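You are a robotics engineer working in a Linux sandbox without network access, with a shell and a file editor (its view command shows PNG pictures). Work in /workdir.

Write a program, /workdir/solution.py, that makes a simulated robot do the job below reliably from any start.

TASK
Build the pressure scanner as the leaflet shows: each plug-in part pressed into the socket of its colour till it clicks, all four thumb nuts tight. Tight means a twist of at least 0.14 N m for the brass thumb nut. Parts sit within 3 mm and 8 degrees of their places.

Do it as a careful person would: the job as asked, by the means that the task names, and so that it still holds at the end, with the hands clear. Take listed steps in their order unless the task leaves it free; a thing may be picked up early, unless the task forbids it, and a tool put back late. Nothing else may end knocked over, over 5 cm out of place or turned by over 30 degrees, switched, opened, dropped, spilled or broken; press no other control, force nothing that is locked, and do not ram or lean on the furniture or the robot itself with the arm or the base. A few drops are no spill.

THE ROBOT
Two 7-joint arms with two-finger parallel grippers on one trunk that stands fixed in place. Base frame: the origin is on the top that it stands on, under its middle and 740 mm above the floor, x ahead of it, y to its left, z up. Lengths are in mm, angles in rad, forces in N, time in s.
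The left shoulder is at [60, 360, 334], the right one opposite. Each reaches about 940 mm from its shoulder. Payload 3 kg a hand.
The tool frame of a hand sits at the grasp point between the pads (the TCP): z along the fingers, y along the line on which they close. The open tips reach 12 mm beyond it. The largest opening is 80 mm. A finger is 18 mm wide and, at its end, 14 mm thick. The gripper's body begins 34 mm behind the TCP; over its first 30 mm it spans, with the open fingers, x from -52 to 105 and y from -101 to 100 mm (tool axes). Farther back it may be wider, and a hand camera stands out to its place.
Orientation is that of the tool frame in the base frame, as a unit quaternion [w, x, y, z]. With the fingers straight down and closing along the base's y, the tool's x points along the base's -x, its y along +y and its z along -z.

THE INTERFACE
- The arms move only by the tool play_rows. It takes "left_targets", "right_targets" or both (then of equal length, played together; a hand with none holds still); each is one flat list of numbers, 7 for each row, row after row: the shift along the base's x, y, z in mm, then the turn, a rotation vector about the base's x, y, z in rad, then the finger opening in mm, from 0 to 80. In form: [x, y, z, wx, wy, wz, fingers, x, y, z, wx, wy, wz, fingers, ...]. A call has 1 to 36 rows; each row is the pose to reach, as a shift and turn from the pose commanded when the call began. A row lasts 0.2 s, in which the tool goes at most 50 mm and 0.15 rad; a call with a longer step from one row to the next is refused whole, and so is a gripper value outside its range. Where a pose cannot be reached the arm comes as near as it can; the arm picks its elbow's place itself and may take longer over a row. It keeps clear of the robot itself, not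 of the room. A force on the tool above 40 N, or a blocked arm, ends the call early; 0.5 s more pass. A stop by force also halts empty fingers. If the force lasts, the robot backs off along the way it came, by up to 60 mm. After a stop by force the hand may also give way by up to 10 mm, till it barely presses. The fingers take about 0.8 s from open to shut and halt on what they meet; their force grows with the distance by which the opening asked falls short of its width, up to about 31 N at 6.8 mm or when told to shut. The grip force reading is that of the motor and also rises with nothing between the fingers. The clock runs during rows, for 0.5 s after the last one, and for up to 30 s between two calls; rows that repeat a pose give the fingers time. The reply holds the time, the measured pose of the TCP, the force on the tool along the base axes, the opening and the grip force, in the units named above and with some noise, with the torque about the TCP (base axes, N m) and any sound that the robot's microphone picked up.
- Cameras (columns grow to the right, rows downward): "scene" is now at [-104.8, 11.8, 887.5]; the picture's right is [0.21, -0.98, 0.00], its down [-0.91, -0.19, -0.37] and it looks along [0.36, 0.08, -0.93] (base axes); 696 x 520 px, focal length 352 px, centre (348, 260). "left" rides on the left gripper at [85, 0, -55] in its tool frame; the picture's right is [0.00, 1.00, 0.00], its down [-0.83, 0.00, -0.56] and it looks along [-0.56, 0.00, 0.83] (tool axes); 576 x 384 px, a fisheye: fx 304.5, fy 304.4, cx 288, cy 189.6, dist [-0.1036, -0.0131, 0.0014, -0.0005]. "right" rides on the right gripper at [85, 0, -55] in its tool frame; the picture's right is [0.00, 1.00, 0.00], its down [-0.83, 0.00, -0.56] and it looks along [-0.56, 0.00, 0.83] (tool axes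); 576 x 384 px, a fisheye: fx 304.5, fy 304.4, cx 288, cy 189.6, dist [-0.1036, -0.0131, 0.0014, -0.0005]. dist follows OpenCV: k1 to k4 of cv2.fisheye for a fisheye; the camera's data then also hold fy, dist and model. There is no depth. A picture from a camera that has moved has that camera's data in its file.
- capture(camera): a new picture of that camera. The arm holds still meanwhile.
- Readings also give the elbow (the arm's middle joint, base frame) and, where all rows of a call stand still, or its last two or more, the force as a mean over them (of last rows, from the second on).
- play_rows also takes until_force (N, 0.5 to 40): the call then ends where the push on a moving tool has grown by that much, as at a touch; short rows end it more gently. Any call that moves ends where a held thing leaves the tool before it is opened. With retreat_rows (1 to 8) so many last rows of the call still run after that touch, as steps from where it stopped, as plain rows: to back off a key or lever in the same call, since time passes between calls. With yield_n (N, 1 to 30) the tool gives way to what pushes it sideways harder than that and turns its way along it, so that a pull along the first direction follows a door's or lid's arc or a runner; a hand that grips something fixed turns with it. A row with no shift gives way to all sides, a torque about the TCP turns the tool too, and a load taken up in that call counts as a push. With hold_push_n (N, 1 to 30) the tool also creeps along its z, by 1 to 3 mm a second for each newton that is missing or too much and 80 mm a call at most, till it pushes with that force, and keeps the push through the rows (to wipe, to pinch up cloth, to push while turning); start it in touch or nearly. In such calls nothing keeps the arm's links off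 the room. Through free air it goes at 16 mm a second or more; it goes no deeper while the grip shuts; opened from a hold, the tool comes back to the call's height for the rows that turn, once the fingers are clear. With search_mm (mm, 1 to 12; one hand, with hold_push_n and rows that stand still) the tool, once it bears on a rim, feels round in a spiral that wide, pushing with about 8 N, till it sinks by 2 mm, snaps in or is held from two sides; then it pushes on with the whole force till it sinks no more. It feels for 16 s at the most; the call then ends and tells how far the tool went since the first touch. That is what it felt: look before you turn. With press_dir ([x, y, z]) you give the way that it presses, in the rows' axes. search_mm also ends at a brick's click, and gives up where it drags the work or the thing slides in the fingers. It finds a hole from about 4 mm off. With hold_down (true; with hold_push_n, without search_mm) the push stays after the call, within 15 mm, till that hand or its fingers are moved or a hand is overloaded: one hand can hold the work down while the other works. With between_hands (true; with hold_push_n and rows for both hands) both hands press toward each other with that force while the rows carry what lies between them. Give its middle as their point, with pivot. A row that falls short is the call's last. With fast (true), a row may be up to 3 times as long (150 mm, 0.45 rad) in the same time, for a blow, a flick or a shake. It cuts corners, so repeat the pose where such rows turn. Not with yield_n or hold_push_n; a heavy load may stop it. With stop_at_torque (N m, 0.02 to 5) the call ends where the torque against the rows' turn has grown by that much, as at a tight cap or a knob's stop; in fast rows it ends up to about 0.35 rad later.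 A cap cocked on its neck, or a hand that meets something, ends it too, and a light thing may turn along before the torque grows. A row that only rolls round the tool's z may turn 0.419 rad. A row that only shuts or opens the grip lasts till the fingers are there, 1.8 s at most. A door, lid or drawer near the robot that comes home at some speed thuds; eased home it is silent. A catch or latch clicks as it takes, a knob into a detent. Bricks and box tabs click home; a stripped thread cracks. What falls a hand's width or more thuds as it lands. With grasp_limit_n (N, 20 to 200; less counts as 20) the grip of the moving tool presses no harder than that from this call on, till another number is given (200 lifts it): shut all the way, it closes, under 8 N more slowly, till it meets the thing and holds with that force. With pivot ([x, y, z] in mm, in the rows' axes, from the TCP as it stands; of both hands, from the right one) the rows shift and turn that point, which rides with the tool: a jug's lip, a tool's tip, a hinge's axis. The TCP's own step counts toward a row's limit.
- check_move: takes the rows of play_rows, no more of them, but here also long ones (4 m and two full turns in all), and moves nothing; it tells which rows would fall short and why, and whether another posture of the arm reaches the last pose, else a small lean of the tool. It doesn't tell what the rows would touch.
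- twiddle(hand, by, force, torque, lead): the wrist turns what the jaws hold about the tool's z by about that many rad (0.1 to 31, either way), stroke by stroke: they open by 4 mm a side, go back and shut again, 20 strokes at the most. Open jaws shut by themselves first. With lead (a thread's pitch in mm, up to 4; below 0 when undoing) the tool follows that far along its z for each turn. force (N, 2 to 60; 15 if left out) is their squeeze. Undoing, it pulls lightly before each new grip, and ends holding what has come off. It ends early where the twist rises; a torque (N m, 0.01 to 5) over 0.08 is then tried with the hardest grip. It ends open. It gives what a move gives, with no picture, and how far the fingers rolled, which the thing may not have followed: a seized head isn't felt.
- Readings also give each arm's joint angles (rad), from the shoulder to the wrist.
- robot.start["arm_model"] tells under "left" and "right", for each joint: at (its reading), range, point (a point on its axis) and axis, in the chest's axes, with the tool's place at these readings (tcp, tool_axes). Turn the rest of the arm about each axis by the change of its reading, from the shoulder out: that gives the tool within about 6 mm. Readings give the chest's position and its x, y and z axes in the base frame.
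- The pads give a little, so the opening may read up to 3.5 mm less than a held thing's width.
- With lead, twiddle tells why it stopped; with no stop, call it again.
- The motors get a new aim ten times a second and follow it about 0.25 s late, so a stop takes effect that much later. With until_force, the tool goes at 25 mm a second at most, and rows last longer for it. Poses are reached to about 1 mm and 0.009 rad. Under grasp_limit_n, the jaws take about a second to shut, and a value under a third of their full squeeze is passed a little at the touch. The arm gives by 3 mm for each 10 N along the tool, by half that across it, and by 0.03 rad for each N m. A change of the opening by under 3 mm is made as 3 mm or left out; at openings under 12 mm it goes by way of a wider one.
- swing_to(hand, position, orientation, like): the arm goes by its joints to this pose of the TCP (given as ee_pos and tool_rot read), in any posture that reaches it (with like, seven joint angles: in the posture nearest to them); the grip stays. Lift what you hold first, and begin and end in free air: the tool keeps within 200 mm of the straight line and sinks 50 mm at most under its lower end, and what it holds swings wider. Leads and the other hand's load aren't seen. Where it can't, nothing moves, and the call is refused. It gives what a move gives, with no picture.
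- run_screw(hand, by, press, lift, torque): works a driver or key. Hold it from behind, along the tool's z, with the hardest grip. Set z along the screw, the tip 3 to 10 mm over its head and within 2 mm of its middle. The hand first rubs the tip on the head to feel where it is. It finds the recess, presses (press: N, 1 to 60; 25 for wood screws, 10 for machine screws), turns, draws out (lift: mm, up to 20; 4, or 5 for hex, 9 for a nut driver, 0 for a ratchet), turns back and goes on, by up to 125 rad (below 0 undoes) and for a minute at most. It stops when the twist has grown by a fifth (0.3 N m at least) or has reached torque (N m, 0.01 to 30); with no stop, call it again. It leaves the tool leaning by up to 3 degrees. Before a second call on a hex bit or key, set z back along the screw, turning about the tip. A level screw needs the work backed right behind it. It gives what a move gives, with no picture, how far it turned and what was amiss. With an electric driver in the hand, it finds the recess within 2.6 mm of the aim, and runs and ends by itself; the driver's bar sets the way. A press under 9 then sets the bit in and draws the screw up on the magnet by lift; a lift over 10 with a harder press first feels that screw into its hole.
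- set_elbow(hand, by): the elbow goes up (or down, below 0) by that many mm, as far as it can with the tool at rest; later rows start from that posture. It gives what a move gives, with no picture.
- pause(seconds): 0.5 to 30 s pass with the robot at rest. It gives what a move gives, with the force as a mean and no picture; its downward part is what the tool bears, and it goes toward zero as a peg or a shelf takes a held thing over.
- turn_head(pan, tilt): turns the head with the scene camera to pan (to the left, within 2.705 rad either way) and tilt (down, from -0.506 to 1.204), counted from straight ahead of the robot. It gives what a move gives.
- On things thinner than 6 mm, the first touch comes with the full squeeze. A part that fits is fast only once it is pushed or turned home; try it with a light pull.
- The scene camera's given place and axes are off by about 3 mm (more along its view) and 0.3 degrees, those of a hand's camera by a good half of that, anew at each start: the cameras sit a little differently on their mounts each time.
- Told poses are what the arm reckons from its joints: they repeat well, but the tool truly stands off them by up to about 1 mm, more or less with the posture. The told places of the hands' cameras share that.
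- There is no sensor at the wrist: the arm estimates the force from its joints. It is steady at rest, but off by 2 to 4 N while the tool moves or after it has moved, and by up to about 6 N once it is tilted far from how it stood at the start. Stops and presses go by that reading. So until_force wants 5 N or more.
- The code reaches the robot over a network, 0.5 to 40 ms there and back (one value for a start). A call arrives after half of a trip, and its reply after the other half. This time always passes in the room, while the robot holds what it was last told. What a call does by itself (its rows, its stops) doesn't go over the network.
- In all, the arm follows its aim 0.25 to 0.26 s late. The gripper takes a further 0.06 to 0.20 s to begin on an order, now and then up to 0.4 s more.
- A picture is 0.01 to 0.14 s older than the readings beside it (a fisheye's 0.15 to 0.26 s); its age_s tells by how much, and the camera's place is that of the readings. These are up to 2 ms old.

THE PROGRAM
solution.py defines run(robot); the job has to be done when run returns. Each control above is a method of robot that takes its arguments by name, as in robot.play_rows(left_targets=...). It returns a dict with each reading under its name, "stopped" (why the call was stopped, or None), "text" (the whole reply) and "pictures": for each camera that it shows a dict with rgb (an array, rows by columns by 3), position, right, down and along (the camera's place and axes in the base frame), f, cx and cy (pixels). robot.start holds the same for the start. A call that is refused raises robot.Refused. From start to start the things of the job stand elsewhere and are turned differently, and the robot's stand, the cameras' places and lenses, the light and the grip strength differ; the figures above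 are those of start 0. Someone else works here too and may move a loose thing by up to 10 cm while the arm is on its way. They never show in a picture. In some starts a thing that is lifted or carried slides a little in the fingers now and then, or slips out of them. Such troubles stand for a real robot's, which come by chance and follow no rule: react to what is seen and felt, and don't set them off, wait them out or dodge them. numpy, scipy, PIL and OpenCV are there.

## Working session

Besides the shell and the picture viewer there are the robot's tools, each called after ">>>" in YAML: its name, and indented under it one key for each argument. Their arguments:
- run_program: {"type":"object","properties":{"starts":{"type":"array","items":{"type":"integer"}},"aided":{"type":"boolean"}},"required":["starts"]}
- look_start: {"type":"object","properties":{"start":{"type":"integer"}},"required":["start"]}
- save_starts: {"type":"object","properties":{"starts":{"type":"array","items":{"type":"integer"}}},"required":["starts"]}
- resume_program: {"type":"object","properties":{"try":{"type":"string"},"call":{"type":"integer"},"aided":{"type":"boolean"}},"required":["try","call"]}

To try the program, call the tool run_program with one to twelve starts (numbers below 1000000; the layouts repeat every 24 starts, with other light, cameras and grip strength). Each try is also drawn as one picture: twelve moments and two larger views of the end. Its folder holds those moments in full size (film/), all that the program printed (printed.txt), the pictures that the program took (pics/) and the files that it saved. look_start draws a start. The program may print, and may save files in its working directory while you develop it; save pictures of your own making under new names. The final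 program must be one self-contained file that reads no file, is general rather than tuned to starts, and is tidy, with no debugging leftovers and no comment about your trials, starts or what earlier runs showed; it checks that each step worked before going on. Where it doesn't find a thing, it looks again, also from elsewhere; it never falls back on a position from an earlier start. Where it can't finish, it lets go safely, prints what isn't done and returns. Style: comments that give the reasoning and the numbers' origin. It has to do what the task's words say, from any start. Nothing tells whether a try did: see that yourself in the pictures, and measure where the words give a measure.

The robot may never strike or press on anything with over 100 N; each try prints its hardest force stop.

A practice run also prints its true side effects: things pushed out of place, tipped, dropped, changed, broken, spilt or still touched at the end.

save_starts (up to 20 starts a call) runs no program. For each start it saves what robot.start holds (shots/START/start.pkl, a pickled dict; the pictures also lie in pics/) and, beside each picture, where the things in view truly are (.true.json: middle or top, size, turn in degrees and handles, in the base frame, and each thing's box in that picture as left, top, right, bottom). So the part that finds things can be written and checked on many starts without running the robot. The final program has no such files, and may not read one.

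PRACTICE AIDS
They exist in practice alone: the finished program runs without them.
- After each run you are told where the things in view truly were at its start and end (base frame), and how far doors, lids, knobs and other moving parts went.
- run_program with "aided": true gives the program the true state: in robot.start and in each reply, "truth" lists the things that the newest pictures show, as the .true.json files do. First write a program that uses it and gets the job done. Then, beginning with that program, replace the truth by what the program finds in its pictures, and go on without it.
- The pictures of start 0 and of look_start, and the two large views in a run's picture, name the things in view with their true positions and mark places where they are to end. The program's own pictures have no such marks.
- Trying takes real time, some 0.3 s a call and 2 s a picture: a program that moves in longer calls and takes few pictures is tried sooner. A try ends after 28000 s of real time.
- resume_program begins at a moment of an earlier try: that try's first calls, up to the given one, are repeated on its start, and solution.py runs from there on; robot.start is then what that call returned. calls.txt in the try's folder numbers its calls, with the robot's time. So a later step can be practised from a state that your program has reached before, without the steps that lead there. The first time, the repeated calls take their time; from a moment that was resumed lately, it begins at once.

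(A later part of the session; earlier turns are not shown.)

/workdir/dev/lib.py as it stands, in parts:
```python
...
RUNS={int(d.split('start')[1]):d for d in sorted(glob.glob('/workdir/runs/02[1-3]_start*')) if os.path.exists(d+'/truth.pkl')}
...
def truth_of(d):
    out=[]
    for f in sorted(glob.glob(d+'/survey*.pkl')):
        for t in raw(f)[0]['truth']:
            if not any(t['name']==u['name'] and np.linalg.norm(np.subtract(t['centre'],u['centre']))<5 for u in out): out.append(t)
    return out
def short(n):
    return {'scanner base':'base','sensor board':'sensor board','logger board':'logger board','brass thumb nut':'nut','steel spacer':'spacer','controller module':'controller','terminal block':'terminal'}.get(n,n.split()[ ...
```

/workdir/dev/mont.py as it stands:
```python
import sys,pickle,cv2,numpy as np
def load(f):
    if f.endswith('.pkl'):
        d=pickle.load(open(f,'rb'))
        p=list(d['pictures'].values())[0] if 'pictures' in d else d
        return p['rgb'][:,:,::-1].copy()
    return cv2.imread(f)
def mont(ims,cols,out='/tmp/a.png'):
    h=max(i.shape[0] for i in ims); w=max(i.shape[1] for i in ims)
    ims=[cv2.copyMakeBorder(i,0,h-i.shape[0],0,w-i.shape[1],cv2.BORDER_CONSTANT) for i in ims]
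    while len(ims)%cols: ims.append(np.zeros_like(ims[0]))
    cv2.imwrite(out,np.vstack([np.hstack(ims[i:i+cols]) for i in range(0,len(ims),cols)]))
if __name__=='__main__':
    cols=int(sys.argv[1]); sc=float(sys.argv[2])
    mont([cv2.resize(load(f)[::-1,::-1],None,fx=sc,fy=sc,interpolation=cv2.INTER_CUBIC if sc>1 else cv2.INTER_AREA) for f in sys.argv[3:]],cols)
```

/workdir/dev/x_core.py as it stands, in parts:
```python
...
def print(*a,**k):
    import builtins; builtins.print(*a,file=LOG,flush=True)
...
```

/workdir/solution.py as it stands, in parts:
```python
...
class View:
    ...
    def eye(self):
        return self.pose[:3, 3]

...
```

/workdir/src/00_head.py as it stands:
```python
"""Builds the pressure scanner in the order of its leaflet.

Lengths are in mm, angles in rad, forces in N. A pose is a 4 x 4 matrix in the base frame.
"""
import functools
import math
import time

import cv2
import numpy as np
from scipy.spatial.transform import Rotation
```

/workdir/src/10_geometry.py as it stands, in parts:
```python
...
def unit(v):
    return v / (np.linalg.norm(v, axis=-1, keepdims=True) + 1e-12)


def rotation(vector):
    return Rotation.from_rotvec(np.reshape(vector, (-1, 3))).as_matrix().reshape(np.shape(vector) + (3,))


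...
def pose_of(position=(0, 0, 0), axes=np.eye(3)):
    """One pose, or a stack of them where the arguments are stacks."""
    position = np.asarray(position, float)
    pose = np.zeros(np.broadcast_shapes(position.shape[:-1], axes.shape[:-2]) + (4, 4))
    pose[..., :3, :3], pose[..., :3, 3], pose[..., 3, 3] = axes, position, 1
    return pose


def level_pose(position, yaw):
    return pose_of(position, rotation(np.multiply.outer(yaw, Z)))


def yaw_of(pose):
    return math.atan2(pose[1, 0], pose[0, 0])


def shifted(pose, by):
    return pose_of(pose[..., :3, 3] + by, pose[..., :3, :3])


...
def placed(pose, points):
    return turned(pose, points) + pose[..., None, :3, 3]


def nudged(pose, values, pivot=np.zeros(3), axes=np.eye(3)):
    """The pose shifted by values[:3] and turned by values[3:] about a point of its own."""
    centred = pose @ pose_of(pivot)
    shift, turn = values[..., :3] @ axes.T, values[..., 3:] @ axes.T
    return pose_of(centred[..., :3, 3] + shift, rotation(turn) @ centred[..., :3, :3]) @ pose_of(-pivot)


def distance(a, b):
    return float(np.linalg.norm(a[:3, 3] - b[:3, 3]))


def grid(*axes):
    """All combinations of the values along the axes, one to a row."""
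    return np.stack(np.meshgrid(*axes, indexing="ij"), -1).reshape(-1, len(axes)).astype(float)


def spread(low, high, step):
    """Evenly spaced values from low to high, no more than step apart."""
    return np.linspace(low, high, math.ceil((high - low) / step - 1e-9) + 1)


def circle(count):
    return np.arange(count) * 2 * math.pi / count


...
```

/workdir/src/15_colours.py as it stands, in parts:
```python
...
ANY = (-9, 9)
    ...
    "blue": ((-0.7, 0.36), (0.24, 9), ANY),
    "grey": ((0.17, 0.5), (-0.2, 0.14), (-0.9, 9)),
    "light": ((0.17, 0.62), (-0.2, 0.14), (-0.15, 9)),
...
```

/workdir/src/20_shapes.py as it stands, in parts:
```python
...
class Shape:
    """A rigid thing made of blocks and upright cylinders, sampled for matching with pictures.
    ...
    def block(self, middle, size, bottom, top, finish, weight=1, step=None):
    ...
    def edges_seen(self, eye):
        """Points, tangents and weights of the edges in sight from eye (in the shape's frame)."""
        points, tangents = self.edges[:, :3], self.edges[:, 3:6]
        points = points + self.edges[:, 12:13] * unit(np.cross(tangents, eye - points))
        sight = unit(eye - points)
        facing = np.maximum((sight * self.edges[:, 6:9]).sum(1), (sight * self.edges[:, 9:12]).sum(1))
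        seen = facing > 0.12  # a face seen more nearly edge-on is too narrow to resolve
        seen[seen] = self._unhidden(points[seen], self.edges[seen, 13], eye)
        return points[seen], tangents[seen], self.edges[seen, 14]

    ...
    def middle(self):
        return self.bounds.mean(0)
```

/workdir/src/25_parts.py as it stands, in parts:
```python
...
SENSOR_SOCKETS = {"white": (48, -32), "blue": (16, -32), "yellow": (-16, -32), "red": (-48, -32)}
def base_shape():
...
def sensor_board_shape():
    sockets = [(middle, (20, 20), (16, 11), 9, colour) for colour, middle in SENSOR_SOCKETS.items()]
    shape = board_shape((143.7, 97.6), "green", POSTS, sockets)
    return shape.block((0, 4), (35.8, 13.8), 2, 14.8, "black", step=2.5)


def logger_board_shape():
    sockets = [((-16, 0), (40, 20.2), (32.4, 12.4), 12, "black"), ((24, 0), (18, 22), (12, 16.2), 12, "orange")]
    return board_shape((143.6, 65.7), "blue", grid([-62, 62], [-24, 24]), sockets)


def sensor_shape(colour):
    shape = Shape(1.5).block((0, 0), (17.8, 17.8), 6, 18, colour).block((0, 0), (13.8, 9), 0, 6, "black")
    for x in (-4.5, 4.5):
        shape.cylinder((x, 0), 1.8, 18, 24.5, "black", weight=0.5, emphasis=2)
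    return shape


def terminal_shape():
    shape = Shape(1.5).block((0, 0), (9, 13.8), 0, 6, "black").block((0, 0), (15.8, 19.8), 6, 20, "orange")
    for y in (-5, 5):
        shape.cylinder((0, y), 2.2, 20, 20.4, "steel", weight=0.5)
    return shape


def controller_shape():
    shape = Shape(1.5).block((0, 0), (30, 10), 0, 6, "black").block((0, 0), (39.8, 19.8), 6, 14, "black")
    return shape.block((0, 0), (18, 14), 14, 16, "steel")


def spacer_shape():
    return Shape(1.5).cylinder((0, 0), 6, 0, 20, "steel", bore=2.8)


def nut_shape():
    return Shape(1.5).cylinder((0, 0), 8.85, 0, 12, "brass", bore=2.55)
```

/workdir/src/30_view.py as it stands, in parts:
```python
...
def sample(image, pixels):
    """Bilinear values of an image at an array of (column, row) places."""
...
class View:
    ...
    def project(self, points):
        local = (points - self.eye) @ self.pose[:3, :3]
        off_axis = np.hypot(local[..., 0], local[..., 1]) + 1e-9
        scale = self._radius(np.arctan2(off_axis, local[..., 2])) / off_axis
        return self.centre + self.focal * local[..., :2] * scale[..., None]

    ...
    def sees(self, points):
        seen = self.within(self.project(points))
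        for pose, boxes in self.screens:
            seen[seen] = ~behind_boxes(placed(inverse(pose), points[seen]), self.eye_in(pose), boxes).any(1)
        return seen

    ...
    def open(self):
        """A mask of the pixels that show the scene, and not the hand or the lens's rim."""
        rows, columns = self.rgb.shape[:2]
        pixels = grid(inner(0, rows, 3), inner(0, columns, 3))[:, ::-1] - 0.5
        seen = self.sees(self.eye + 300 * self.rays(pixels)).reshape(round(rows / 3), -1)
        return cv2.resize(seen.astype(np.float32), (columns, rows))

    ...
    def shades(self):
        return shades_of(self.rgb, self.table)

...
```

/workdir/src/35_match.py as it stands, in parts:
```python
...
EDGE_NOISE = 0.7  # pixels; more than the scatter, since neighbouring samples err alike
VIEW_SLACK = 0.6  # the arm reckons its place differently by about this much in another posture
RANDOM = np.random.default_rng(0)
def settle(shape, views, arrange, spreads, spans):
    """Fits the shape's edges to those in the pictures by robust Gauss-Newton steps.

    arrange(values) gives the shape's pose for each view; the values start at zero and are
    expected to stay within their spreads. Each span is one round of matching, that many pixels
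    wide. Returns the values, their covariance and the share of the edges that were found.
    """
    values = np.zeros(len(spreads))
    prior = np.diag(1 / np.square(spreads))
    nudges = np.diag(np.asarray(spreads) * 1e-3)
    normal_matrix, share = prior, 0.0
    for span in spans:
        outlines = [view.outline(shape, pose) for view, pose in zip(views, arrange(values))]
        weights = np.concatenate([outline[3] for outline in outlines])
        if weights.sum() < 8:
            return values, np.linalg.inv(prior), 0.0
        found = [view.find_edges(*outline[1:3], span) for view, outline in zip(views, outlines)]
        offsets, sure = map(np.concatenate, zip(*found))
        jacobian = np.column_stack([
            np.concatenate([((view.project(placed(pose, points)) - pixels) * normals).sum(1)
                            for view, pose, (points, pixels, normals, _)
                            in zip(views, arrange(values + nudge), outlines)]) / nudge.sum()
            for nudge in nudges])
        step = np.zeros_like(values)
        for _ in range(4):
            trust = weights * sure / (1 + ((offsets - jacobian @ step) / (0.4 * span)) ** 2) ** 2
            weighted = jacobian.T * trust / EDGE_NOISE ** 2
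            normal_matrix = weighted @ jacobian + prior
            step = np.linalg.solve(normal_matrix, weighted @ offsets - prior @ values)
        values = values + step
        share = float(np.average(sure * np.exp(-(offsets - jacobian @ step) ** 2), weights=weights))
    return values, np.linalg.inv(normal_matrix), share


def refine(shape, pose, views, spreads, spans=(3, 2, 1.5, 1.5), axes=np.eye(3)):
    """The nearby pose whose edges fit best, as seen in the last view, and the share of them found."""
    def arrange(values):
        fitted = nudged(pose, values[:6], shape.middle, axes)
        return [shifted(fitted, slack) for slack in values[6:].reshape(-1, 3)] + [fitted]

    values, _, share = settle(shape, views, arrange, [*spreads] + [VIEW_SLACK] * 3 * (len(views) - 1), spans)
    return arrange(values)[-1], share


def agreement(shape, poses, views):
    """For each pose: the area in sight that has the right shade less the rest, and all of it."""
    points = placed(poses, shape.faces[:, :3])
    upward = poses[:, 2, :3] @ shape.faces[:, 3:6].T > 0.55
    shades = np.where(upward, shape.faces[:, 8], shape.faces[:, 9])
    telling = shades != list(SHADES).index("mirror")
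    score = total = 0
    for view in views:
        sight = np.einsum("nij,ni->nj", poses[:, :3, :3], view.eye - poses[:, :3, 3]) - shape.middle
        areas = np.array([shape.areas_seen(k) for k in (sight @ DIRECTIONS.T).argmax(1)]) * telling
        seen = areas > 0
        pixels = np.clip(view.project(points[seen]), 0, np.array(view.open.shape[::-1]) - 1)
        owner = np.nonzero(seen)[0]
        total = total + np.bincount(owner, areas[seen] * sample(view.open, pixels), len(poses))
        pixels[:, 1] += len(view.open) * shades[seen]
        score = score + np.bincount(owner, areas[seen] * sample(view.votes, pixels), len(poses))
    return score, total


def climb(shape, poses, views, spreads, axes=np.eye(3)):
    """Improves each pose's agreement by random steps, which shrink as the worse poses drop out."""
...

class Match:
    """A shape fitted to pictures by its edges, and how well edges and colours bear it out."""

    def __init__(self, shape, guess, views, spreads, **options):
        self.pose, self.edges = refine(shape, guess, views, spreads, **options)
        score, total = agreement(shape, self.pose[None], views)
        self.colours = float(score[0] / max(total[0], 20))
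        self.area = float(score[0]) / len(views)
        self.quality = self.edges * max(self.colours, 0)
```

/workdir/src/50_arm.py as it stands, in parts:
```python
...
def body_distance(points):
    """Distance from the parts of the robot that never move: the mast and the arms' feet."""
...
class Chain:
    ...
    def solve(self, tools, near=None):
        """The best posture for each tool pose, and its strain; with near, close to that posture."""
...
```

View /tmp/a.png

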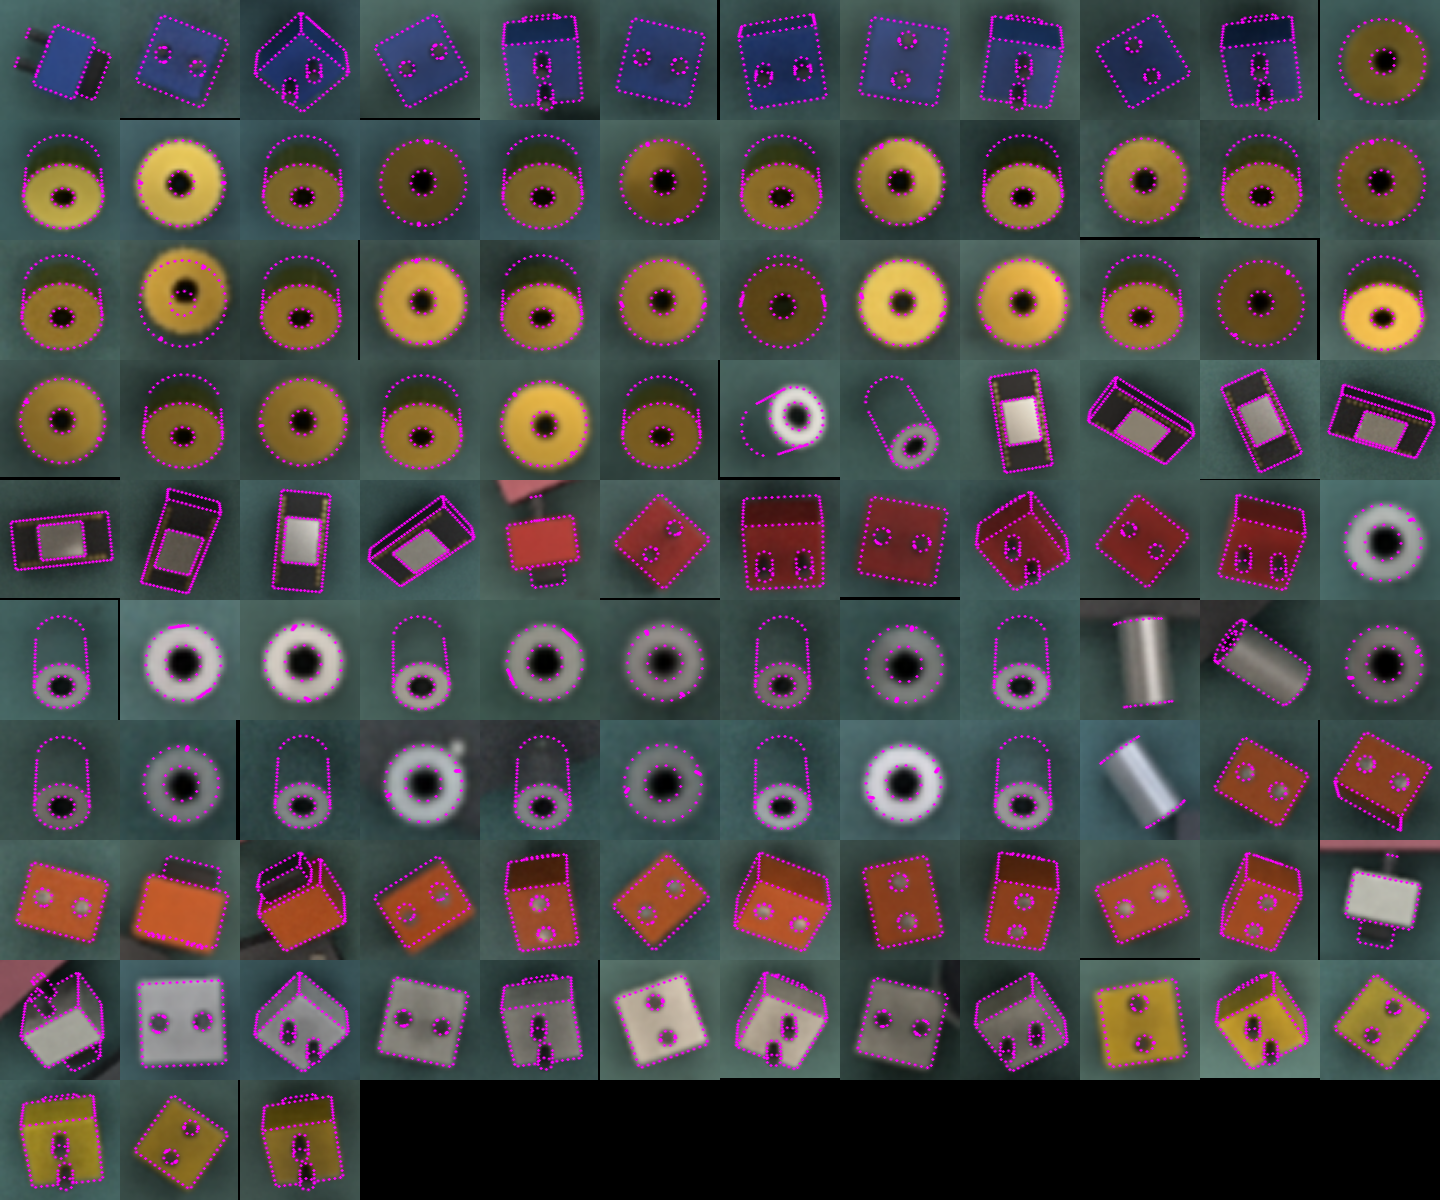

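```bash
cd /workdir && python3 - <<'E'
s=open('src/20_shapes.py').read()
s=s.replace("        seen = facing > 0.12  # a face seen more nearly edge-on is too narrow to resolve\n","        # A face seen nearly edge-on is too narrow to resolve; a cylinder's outline always shows.\n        seen = (facing > 0.12) | (self.edges[:, 12] != 0)\n")
open('src/20_shapes.py','w').write(s)
s=open('src/35_match.py').read()
a=s.index('def refine'); b=s.index('def agreement'); s=s[:a]+s[b:]
s=s[:s.index('class Match')]+'''class Match:
    """A shape fitted to pictures by its edges, and how well edges and colours bear it out.

    The pose is the one seen in the last view; the spreads tell how far from the guess it may be.
    """

    def __init__(self, shape, guess, views, spreads, axes=np.eye(3), spans=(4, 2.5, 1.5, 1.5)):
        def arrange(values):
            pose = nudged(guess, values[:6], shape.middle, axes)
            return [shifted(pose, slack) for slack in values[6:].reshape(-1, 3)] + [pose]

        values, self.edges = settle(shape, views, arrange, [*spreads] + [VIEW_SLACK] * 3 * (len(views) - 1), spans)
        poses = arrange(values)
        score, total = sum(np.ravel(agreement(shape, pose[None], [view])) for pose, view in zip(poses, views))
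        self.pose = poses[-1]
        self.colours = score / max(total, 20)  # a few square millimetres in sight prove nothing
        self.quality = self.edges * max(self.colours, 0)


def best_of(matches):
    return max(matches, key=lambda match: match.quality)


def plainest_of(matches):
    """The best of matches that are listed from the freest to the plainest.

    A freer fit always gains a little by following noise, so it has to be clearly better.
    """
    return matches[np.argmax([match.quality * 1.1 ** rank for rank, match in enumerate(matches)])]
'''
s=s.replace("wide. Returns the values, their covariance and the share of the edges that were found.","wide. Returns the values and the share of the edges that were found.")
s=s.replace("    normal_matrix, share = prior, 0.0\n","").replace("return values, np.linalg.inv(prior), 0.0","return values, 0.0").replace("return values, np.linalg.inv(normal_matrix), share","return values, share")
s=s.replace("""            normal_matrix = weighted @ jacobian + prior
            step = np.linalg.solve(normal_matrix, weighted""","""            step = np.linalg.solve(weighted @ jacobian + prior, weighted""").replace("VIEW_SLACK = 0.6","VIEW_SLACK = 0.7")
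open('src/35_match.py','w').write(s)
s=open('src/25_parts.py').read()
s+='''

class Kind(typing.NamedTuple):
    name: str
    shape: Shape
    shade: str  # it is spotted by a patch of this shade
    patch: float  # of about this radius
    turns: int = 1  # in how many ways round it is the same
    pinch: tuple = ()  # where the pads hold it, high enough to clear what lies round its place
    widths: tuple = ()  # its width there along x and y; 0 where the fingers do not fit

    @property
    def large(self):
        return self.patch > 20

    @property
    def round(self):
        return self.turns > 2


BASE = Kind("base", base_shape(), "grey", 65)
SENSOR_BOARD = Kind("sensor board", sensor_board_shape(), "green", 62, 1, (0, 4, 9.5), (36, 14))
LOGGER_BOARD = Kind("logger board", logger_board_shape(), "blue", 50, 1, (-5, 0, 9.5), (0, 20))
SENSORS = {colour: Kind(f"{colour} sensor", sensor_shape(colour), FINISHES.get(colour, [colour])[0], 10, 2,
                        (0, 0, 13.5), (18, 18)) for colour in SENSOR_SOCKETS}
TERMINAL = Kind("terminal block", terminal_shape(), "orange", 10, 2, (0, 0, 14.5), (16, 20))
CONTROLLER = Kind("controller", controller_shape(), "light", 8.5, 2, (0, 0, 13.5), (40, 20))
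SPACER = Kind("spacer", spacer_shape(), "light", 6.5, 24, (0, 0, 12), (12, 12))
NUT = Kind("thumb nut", nut_shape(), "yellow", 9, 24, (0, 0, 12), (17.5, 17.5))
'''
open('src/25_parts.py','w').write(s)
s=open('src/00_head.py').read().replace('import time\n','import time\nimport typing\n'); open('src/00_head.py','w').write(s)
E
cat > src/40_find.py <<'E'


# -------------------------------------------------------------------------------------- finding

# How far a fit may stray from its guess: shifts along, then turns about x, y and z.
FREE = (2, 2, 2, 0.12, 0.12, 0.12)
LEVEL = (2, 2, 2, 0.003, 0.003, 0.12)
ON_TABLE = (2, 2, 0.2, 0.003, 0.003, 0.12)
# Upright, on either side, on its head, and leaning on something.
LIES = rotation(np.array([0 * X, X, Y, 2 * X, X / 2, Y / 2]) * math.pi / 2)


def squared_up(kind, pose):
    """Of the poses in which a round part looks the same, the one with z upward and y level."""
    if not kind.round:
        return pose
    up = pose[:3, 2] * math.copysign(1, pose[2, 2])
    across = unit(np.cross(Z, up) if up[2] < 0.995 else np.cross(up, X))
    axes = np.column_stack([np.cross(across, up), across, up])
    return pose_of(centre_of(kind, pose) - axes @ kind.shape.middle, axes)


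def centre_of(kind, pose):
    return placed(pose, kind.shape.middle[None])[..., 0, :]


def levelled(kind, pose):
    """The pose tipped till the nearest of its axes is plumb."""
    axis = np.abs(pose[2, :3]).argmax()
    up = pose[:3, axis] * np.sign(pose[2, axis])
    turn = unit(np.cross(up, Z)) * math.acos(min(up[2], 1))
    return nudged(pose, np.array([0, 0, 0, *turn]), kind.shape.middle)


def on_table(kind, poses):
    return shifted(poses, -placed(poses, kind.shape.points)[..., 2:].min(-2) * Z)


def rest_fit(kind, guesses, views):
    """Fits a part at rest: leaning on something, level on something, or level on the table."""
    free = best_of(Match(kind.shape, guess, views, FREE) for guess in guesses)
    level = levelled(kind, squared_up(kind, free.pose))
    matches = [free, Match(kind.shape, level, views, LEVEL)]
    if distance(matches[1].pose, on_table(kind, matches[1].pose)) < 3.5:  # the lowest rail is 6 high
        matches.append(Match(kind.shape, on_table(kind, level), views, ON_TABLE))
    match = plainest_of(matches)
    match.pose = squared_up(kind, match.pose)
    return match


def locate(kind, views, spot):
    """The best match for a part of this kind whose patch was seen at the spot."""
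    lies = LIES[:1] if kind.large else LIES
    axes = (rotation(np.outer(circle(144 // len(lies)), Z))[:, None] @ lies).reshape(-1, 3, 3)
    raised = pose_of(spot - 5 * Z - axes @ kind.shape.middle, axes)
    guesses = np.concatenate([raised, on_table(kind, raised)])
    if kind.large:
        guesses = climb(kind.shape, guesses, views, (8, 8, 5, 0.1, 0.1, 0.1))
    return rest_fit(kind, climb(kind.shape, guesses, views, np.multiply(FREE, [1] * 3 + [9 / kind.patch] * 3)), views)


def box_points(box, count):
    return grid(*np.linspace(*box, count).T)


def unexplained(view, shade, things):
    """The view's picture of a shade, without what known things (shape, pose) have of it."""
    picture = view.shades[shade].copy()
    for shape, pose in things:
        having = (shape.faces[:, 8:] == list(SHADES).index(shade)).any(1)
        boxes = shape.solids if shape is LEAFLET else shape.solids[np.unique(shape.faces[having, 6]).astype(int)]
        for box in boxes:
            pixels = view.project(placed(pose, box_points(box + [[-2], [2]], 5)))
            cv2.fillConvexPoly(picture, cv2.convexHull(pixels.round().astype(np.int32)), 0)
    return picture


def plan_view(views, pictures, xs, ys, height):
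    """The pictures laid onto a level plane; those that look straight down on a place count most."""
    points, sums = grid(xs, ys, [height]), 0
    for view, picture in zip(views, pictures):
        weight = unit(view.eye - points)[:, 2:] ** 6
        sums = sums + weight * sample(np.dstack([picture * view.open, view.open]), view.project(points))
    return (sums[:, 0] / (sums[:, 1] + 1e-3)).reshape(len(xs), -1)


def spots(kind, views, things, low, high, heights):
    """Places between the corners low and high where the kind's patch stands out, best first."""
    cell = kind.patch / 3
    xs, ys = (np.arange(low[k], high[k], cell) for k in (0, 1))
    radius = np.hypot(*np.mgrid[-6:7, -6:7]) / 3
    inside, around = radius <= 1, (radius > 1.3) & (radius <= 2)
    kernel = inside / inside.sum() - around / around.sum()
    pictures = [unexplained(view, kind.shade, things) for view in views]
    layers = np.array([cv2.filter2D(plan_view(views, pictures, xs, ys, z), -1, kernel) for z in heights])
    response = layers.max(0)
    i, j = np.nonzero((response > 0.3) & (response == cv2.dilate(response, np.ones((9, 9)))))
    places = np.column_stack([xs[i], ys[j], np.take(heights, layers.argmax(0)[i, j])])
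    order = np.argsort(-response[i, j])
    return [place for place in places[order] if body_distance(place) > 0]


# The leaflet leans back at 60 degrees on its stand. Its frame lies in the middle of its lower
# edge with x up the sheet; the block takes in the stand behind it.
LEAFLET = Shape(100).block((153, 0), (306, 424), -170, 0, None)
LEAFLET_LEAN = pose_of(axes=rotation(-math.pi / 3 * Y))


def find_leaflet(views):
    """The leaflet's pose, from where the table shows beside its lower edge and its sides."""
    best = np.array([500.0, -30, 0])  # x, y, yaw
    for step, counts in ((16, (12, 20, 4)), (4, (5, 5, 4)), (1.5, (3, 3, 3))):
        tries = best + grid(*(np.arange(-n, n + 1) for n in counts)) * [step, step, step / 250]
        poses, scores = level_pose(tries * [1, 1, 0], tries[:, 2]) @ LEAFLET_LEAN, 0
        for outward in (-1, 1):
            off = outward * (0.6 * step + 1)
            rim = np.vstack([grid([-off], spread(-190, 190, 40), [0]),
                             grid(spread(20, 140, 40), [-210 - off, 210 + off], [0])])
            for view in views:
                bare = (2 * view.shades["table"] - 1) * view.open
                scores = scores + outward * sample(bare, view.project(placed(poses, rim))).sum(1)
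        best = tries[scores.argmax()]
    return poses[scores.argmax()]
E
cat >> dev/lib.py <<'E'
KIND={'base':BASE,'sensor board':SENSOR_BOARD,'logger board':LOGGER_BOARD,'nut':NUT,'spacer':SPACER,'controller':CONTROLLER,'terminal':TERMINAL,**SENSORS}
import multiprocessing as mp
cv2.setNumThreads(1)
def pmap(f,J):
    with mp.Pool(2) as p: return p.map(f,list(J),1)
E
sed -i '1i import os; os.environ["OPENBLAS_NUM_THREADS"]=os.environ["OMP_NUM_THREADS"]="1"' dev/lib.py
cat > dev/t_survey.py <<'E'
exec(open('/workdir/dev/lib.py').read())
def job(s):
    d=RUNS[s]; vs=[view(f) for f in sorted(glob.glob(d+'/survey*.pkl'))]; T=truth_of(d); t0=time.time()
    L=find_leaflet(vs); things=[(LEAFLET,L)]; out=f'{s:2d} leaf {L[:2,3].round()} {np.degrees(yaw_of(L)):.0f} {time.time()-t0:.0f}s |'
    lo,hi=(100,-400),(560,400)
    for n,k in KIND.items():
        sp=spots(k,vs,things,lo,hi,[12,20]); tr=[t for t in T if short(t['name'])==n]
        code=''.join('#' if min(np.linalg.norm((t['centre']-p)[:2]) for t in tr)<k.patch else '.' for p in sp)
        out+=f' {n[:4]} {code.rstrip(".")}+{len(code)-len(code.rstrip("."))}'+('' if code.count('#')==len(tr) else ' MISS')
        if k.large:
            near=sorted(vs,key=lambda v:np.linalg.norm(v.eye-sp[0]))[:3]; m=locate(k,near,sp[0]); things.append((k.shape,m.pose))
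            out+=f'({m.quality:.2f} {np.linalg.norm((centre_of(k,m.pose)-tr[0]["centre"])[:2]):.0f} {(np.degrees(yaw_of(m.pose))-tr[0]["yaw"]+180)%360-180:.0f} {np.degrees(np.arccos(m.pose[2,2]))-tr[0]["tilt"]:.0f})'
            if k is BASE: lo,hi=(-120,m.pose[1,3]-600),(L[0,3]+150,m.pose[1,3]+430)
    pickle.dump([p for _,p in things],open(d+'/things.pk','wb'))
    print(out,f'{time.time()-t0:.0f}s',flush=True)
pmap(job,[int(a) for a in sys.argv[1:]] or sorted(RUNS))
E
python3 dev/t_survey.py
```

```text
 0 leaf [486. -20.] -10 1s | base #+0(0.54 3 0 0) sens #+0(0.52 5 0 0) logg #+0(0.50 4 0 1) nut ..###+0 spac ####+12 cont #+13 term #+0 whit #+14 blue #+0 yell #+4 red #+0 7s
 1 leaf [ 486. -134.] 8 1s | base #+0(0.49 0 0 0) sens #+0(0.41 1 -0 0) logg #+0(0.53 3 0 0) nut ..###+0 spac ####+44 cont .#+35 term #+0 whit #+34 blue #+0 yell #+4 red #+0 8s
 3 leaf [456. -82.] 0 1s | base #+1(0.44 1 0 0) sens #+0(0.36 1 1 1) logg #+0(0.32 2 0 1) nut .##.#+0 spac ####+37 cont .#+29 term #+0 whit #+24 blue #+0 yell #+4 red #+0 7s
 2 leaf [482. -24.] -2 1s | base #+0(0.53 3 0 0) sens #+0(0.51 1 -0 0) logg #+0(0.53 2 0 0) nut .#.##+0 spac ####+31 cont #+39 term #+0 whit #+35 blue #+0 yell #+4 red #+0 7s
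 5 leaf [ 482. -172.] 7 1s | base #+1(0.45 1 -0 0) sens #+0(0.38 1 -0 1) logg #+0(0.33 2 0 0) nut ..###+0 spac ####+16 cont #+14 term #+0 whit #+14 blue #+0 yell #+4 red #+0 7s
 4 leaf [488. -96.] -4 1s | base #+2(0.52 1 0 0) sens #+0(0.48 0 0 0) logg #+0(0.52 1 0 0) nut ..###+0 spac ####+28 cont +39 MISS term #+0 whit #+36 blue #+0 yell #+4 red #+0 7s
 6 leaf [490. -30.] 9 1s | base #+1(0.50 4 0 0) sens #+0(0.50 2 -0 0) logg #+0(0.46 3 -0 0) nut .##.#+0 spac ####+16 cont #+16 term #+0 whit #+14 blue #+0 yell #+4 red #+0 7s
 7 leaf [490.   2.] -3 1s | base #+0(0.45 1 -0 0) sens #+0(0.37 3 1 -1) logg #+0(0.42 3 0 0) nut .###+0 spac ####+13 cont #+13 term #+0 whit #+12 blue #+0 yell #+3 red #+0 7s
 8 leaf [490. -41.] 1 1s | base #+1(0.51 1 0 0) sens #+0(0.47 1 -0 0) logg #+0(0.49 1 -0 0) nut .###+1 spac ####+13 cont #+16 term #+0 whit #+13 blue #+0 yell #+4 red #+0 7s
 9 leaf [482. -95.] 7 1s | base #+0(0.49 1 0 0) sens #+0(0.38 2 -0 -2) logg #+0(0.40 2 0 0) nut ..###+0 spac ####+38 cont #+36 term #+0 whit #+28 blue #+0 yell #+4 red #+0 7s
10 leaf [ 478. -274.] 1 1s | base #+1(0.56 1 -0 0) sens #+0(0.50 2 0 -0) logg #+0(0.58 1 -1 0) nut .#.##+0 spac ####+30 cont .#+31 term #+0 whit #+29 blue #+0 yell #+4 red #+0 7s
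11 leaf [462.  66.] -1 1s | base #+1(0.55 1 -0 0) sens #+0(0.50 1 0 0) logg #+0(0.51 1 0 0) nut .#.##+1 spac ####+20 cont #+20 term #+0 whit .#+15 blue #+0 yell #+5 red #+0 7s
12 leaf [480. 186.] -5 1s | base #+0(0.57 2 -0 0) sens #+0(0.53 2 0 0) logg #+0(0.48 3 0 0) nut .#.##+0 spac ####+12 cont #+13 term #+0 whit #+14 blue #+0 yell #+4 red #+0 7s
```

```bash
cd /workdir && python3 - <<'E'
s=open('src/15_colours.py').read().replace('''    "grey": ((''','''    "neutral": ((0.17, 0.6), (-0.4, 0.14), ANY),
    "grey": (('''); open('src/15_colours.py','w').write(s)
s=open('src/25_parts.py').read().replace('controller_shape(), "light", 8.5','controller_shape(), "neutral", 16'); open('src/25_parts.py','w').write(s)
E
python3 dev/t_survey.py | grep -o '^.. \|cont [^ ]* [A-Z]*' | xargs
cat > dev/t_kinds.py <<'E'
exec(open('/workdir/dev/lib.py').read())
def job(a):
    s,f=a; vs=[view(g) for g in sorted(glob.glob(f[:-5]+'?.pkl'))]; c=vs[0].eye+190*vs[0].pose[:3,2]; out=[]
    if len(vs)<2: return []
    things=list(zip([LEAFLET,BASE.shape,SENSOR_BOARD.shape,LOGGER_BOARD.shape],pickle.load(open(RUNS[s]+'/things.pk','rb'))))
    T=truth_of(RUNS[s])
    for n,k in KIND.items():
        if k.large: continue
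        for p in spots(k,vs,things,c-60,c+60,np.arange(6,62,6))[:3]:
            if np.linalg.norm((p-c)[:2])>45: continue
            m=locate(k,vs,p); cc=centre_of(k,m.pose); t=min(T,key=lambda t:np.linalg.norm(t['centre']-cc)); dd=np.linalg.norm(t['centre']-cc)
            out.append((n,short(t['name']) if dd<20 else '-',round(m.quality,2),round(m.edges,2),round(m.colours,2),round(placed(m.pose,k.shape.points)[:,2].min()),round(dd,1),round(np.degrees(np.arccos(m.pose[2,2]))-t['tilt']),s,os.path.basename(f)))
    return out
J=[(s,f) for s,d in RUNS.items() for f in sorted(glob.glob(d+'/*_a.pkl')) if os.path.basename(f)[:4] not in('scan','sens','logg')]
R=sum(pmap(job,J),[]); pickle.dump(R,open('/tmp/kinds.pk','wb'))
f=lambda r:' '.join(map(str,r[1:9]))
for n in KIND:
    ok=sorted([r for r in R if r[0]==n==r[1]],key=lambda r:r[2]); bad=sorted([r for r in R if r[0]==n!=r[1]],key=lambda r:-r[2])
    if ok: print(n,len(ok),'worst:',[f(r) for r in ok[:3]],'maxd',max(r[6] for r in ok),'maxtilt',max(abs(r[7]) for r in ok),'\n    false',len(bad),[f(r) for r in bad[:5]])
E
time python3 dev/t_kinds.py
```

```text
1 cont #+29 0 cont #+20 2 cont #+32 3 cont #+25 4 cont +34 MISS 5 cont #+20 7 cont #+16 6 cont #+19 8 cont #+17 9 cont #+32 10 cont ...#+28 11 cont #+18 12 cont #+21
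nut 15 worst: ['nut 0.62 0.71 0.88 0 2.2 0 4', 'nut 0.64 0.77 0.84 0 1.2 0 0', 'nut 0.65 0.74 0.88 0 1.3 0 1'] maxd 2.2 maxtilt 0 
    false 6 ['- 0.67 0.75 0.89 0 124.8 0 0', '- 0.67 0.74 0.91 0 77.1 0 9', 'yellow 0.29 0.34 0.84 5 2.0 90 9', 'yellow 0.28 0.37 0.76 1 1.0 62 5', 'yellow 0.26 0.36 0.74 -3 4.2 61 4']
spacer 11 worst: ['spacer 0.11 0.23 0.46 0 11.0 0 6', 'spacer 0.62 0.64 0.96 0 1.9 0 3', 'spacer 0.62 0.65 0.96 0 3.0 0 6'] maxd 11.0 maxtilt 0 
    false 28 ['white 0.41 0.49 0.84 2 4.7 80 9', 'white 0.4 0.51 0.78 0 6.1 90 10', 'white 0.39 0.51 0.77 0 6.4 90 10', 'controller 0.39 0.48 0.8 6 4.3 90 12', 'white 0.37 0.46 0.8 4 1.3 0 11']
controller 5 worst: ['controller 0.29 0.61 0.47 0 0.8 0 1', 'controller 0.29 0.61 0.47 0 0.3 0 7', 'controller 0.29 0.64 0.45 0 1.8 0 9'] maxd 2.2 maxtilt 0 
    false 14 ['- 0.0 0.09 -0.06 -27 53.7 14 11', '- 0.0 0.24 -0.74 -26 45.2 79 0', '- 0.0 0.19 -0.88 -29 23.2 97 0', '- 0.0 0.11 -0.72 3 43.0 51 1', 'white 0.0 0.3 -0.63 -2 4.1 46 1']
terminal 6 worst: ['terminal 0.48 0.64 0.74 0 2.2 0 2', 'terminal 0.6 0.73 0.82 0 1.0 0 9', 'terminal 0.61 0.76 0.8 0 0.9 0 10'] maxd 2.2 maxtilt 0 
    false 0 []
white 6 worst: ['white 0.43 0.64 0.67 0 0.9 0 11', 'white 0.52 0.67 0.78 0 1.3 0 1', 'white 0.58 0.74 0.79 0 0.9 0 2'] maxd 2.5 maxtilt 0 
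    false 27 ['controller 0.18 0.38 0.48 0 2.9 90 3', 'controller 0.17 0.45 0.39 0 1.2 90 12', '- 0.16 0.23 0.68 19 65.2 20 12', 'controller 0.14 0.43 0.34 0 1.0 90 1', 'controller 0.14 0.39 0.36 0 1.0 90 7']
blue 5 worst: ['blue 0.28 0.41 0.69 0 0.8 0 0', 'blue 0.35 0.51 0.69 0 1.4 0 2', 'blue 0.35 0.51 0.68 0 1.0 0 5'] maxd 2.1 maxtilt 0 
    false 0 []
yellow 4 worst: ['yellow 0.49 0.71 0.69 0 0.9 0 5', 'yellow 0.49 0.69 0.71 0 0.4 0 9', 'yellow 0.54 0.72 0.74 0 0.9 0 2'] maxd 1.6 maxtilt 0 
    false 16 ['nut 0.06 0.29 0.23 -9 2.1 9 3', 'nut 0.02 0.22 0.11 -6 2.8 77 0', 'nut 0.02 0.27 0.09 -13 5.5 28 10', 'nut 0.02 0.21 0.08 -7 3.9 57 12', 'nut 0.02 0.23 0.1 -9 7.1 90 12']
red 4 worst: ['red 0.4 0.63 0.63 0 1.4 0 11', 'red 0.43 0.59 0.72 0 0.5 0 7', 'red 0.47 0.68 0.7 -3 2.8 0 9'] maxd 2.8 maxtilt 0 
    false 0 []
real	0m37.783s
user	1m8.466s
sys	0m0.703s
```

```bash
cd /workdir && cat > /tmp/t.py <<'E'
exec(open('/workdir/dev/lib.py').read())
d=RUNS[4]; t=[t for t in truth_of(d) if 'contr' in t['name']][0]; print(t); ims=[]
for f in sorted(glob.glob(d+'/survey*.pkl')):
    v=view(f); p=v.project(np.array(t['centre'])); 
    if v.sees(np.array([t['centre']]))[0]: ims.append(cv2.resize(cv2.getRectSubPix(v.rgb[...,::-1].astype(np.uint8),(100,100),tuple(map(float,p))),None,fx=2,fy=2))
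r=[r for r in pickle.load(open('/tmp/kinds.pk','rb')) if r[0]==r[1]=='spacer' and r[8]==6]; print(r)
f=RUNS[6]+'/'+r[0][-1]; vs=[view(g) for g in sorted(glob.glob(f[:-5]+'?.pkl'))]; c=vs[0].eye+190*vs[0].pose[:3,2]
print(c,spots(SPACER,vs,[],c-60,c+60,np.arange(6,62,6)))
mont(ims,6)
E
python3 /tmp/t.py
```

```text
{'name': 'controller module', 'centre': [495.0, -270.0, 8.0], 'size': [40.0, 20.0, 16.0], 'yaw': -5.0, 'tilt': 0, 'foot_top_z': [0.0, 16.0]}
[('spacer', 'spacer', np.float64(0.62), 0.65, np.float64(0.96), 0, np.float64(3.0), 0, 6, 'steel3_a.pkl'), ('spacer', 'spacer', np.float64(0.11), 0.23, np.float64(0.46), 0, np.float64(11.0), 0, 6, 'steel3_a.pkl'), ('spacer', 'spacer', np.float64(0.75), 0.75, np.float64(1.0), 0, np.float64(2.2), 0, 6, 'steel5_a.pkl')]
[ 368.22 -225.81    6.11] [array([ 368.89, -227.31,    6.  ]), array([ 427.39, -166.65,   60.  ]), array([ 351.55, -209.98,   42.  ]), array([ 349.39, -233.81,   60.  ])]
```

View /tmp/a.png

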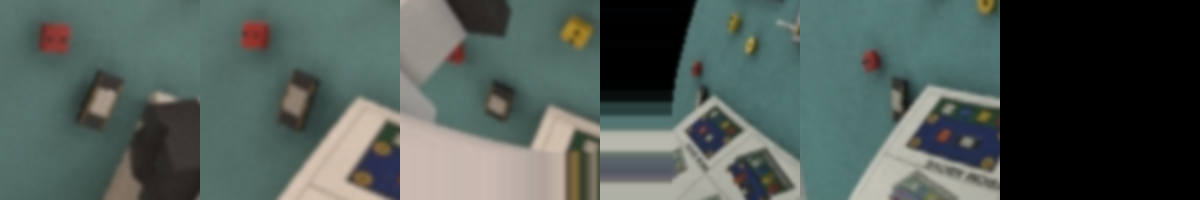

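```bash
cd /workdir && cat > dev/t_leaf.py <<'E'
exec(open('/workdir/dev/lib.py').read())
def job(s):
    d=RUNS[s]; vs=[view(f) for f in sorted(glob.glob(d+'/survey*.pkl'))]; L=find_leaflet(vs)
    xs,ys=np.arange(400,600,2.),np.arange(-550,480,2.)
    im=np.dstack([plan_view(vs,[v.rgb[...,c] for v in vs],xs,ys,0) for c in(2,1,0)]).clip(0,255).astype(np.uint8).copy()
    for p in placed(L,grid([0],[-210,0,210],[0])): cv2.circle(im,(int((p[1]+550)/2),int((p[0]-400)/2)),3,(255,0,255),-1)
    cv2.putText(im,str(s),(2,12),0,.5,(255,255,255)); return im
mont(pmap(job,sorted(RUNS)),3)
E
python3 dev/t_leaf.py
```

```text
(no output)
```

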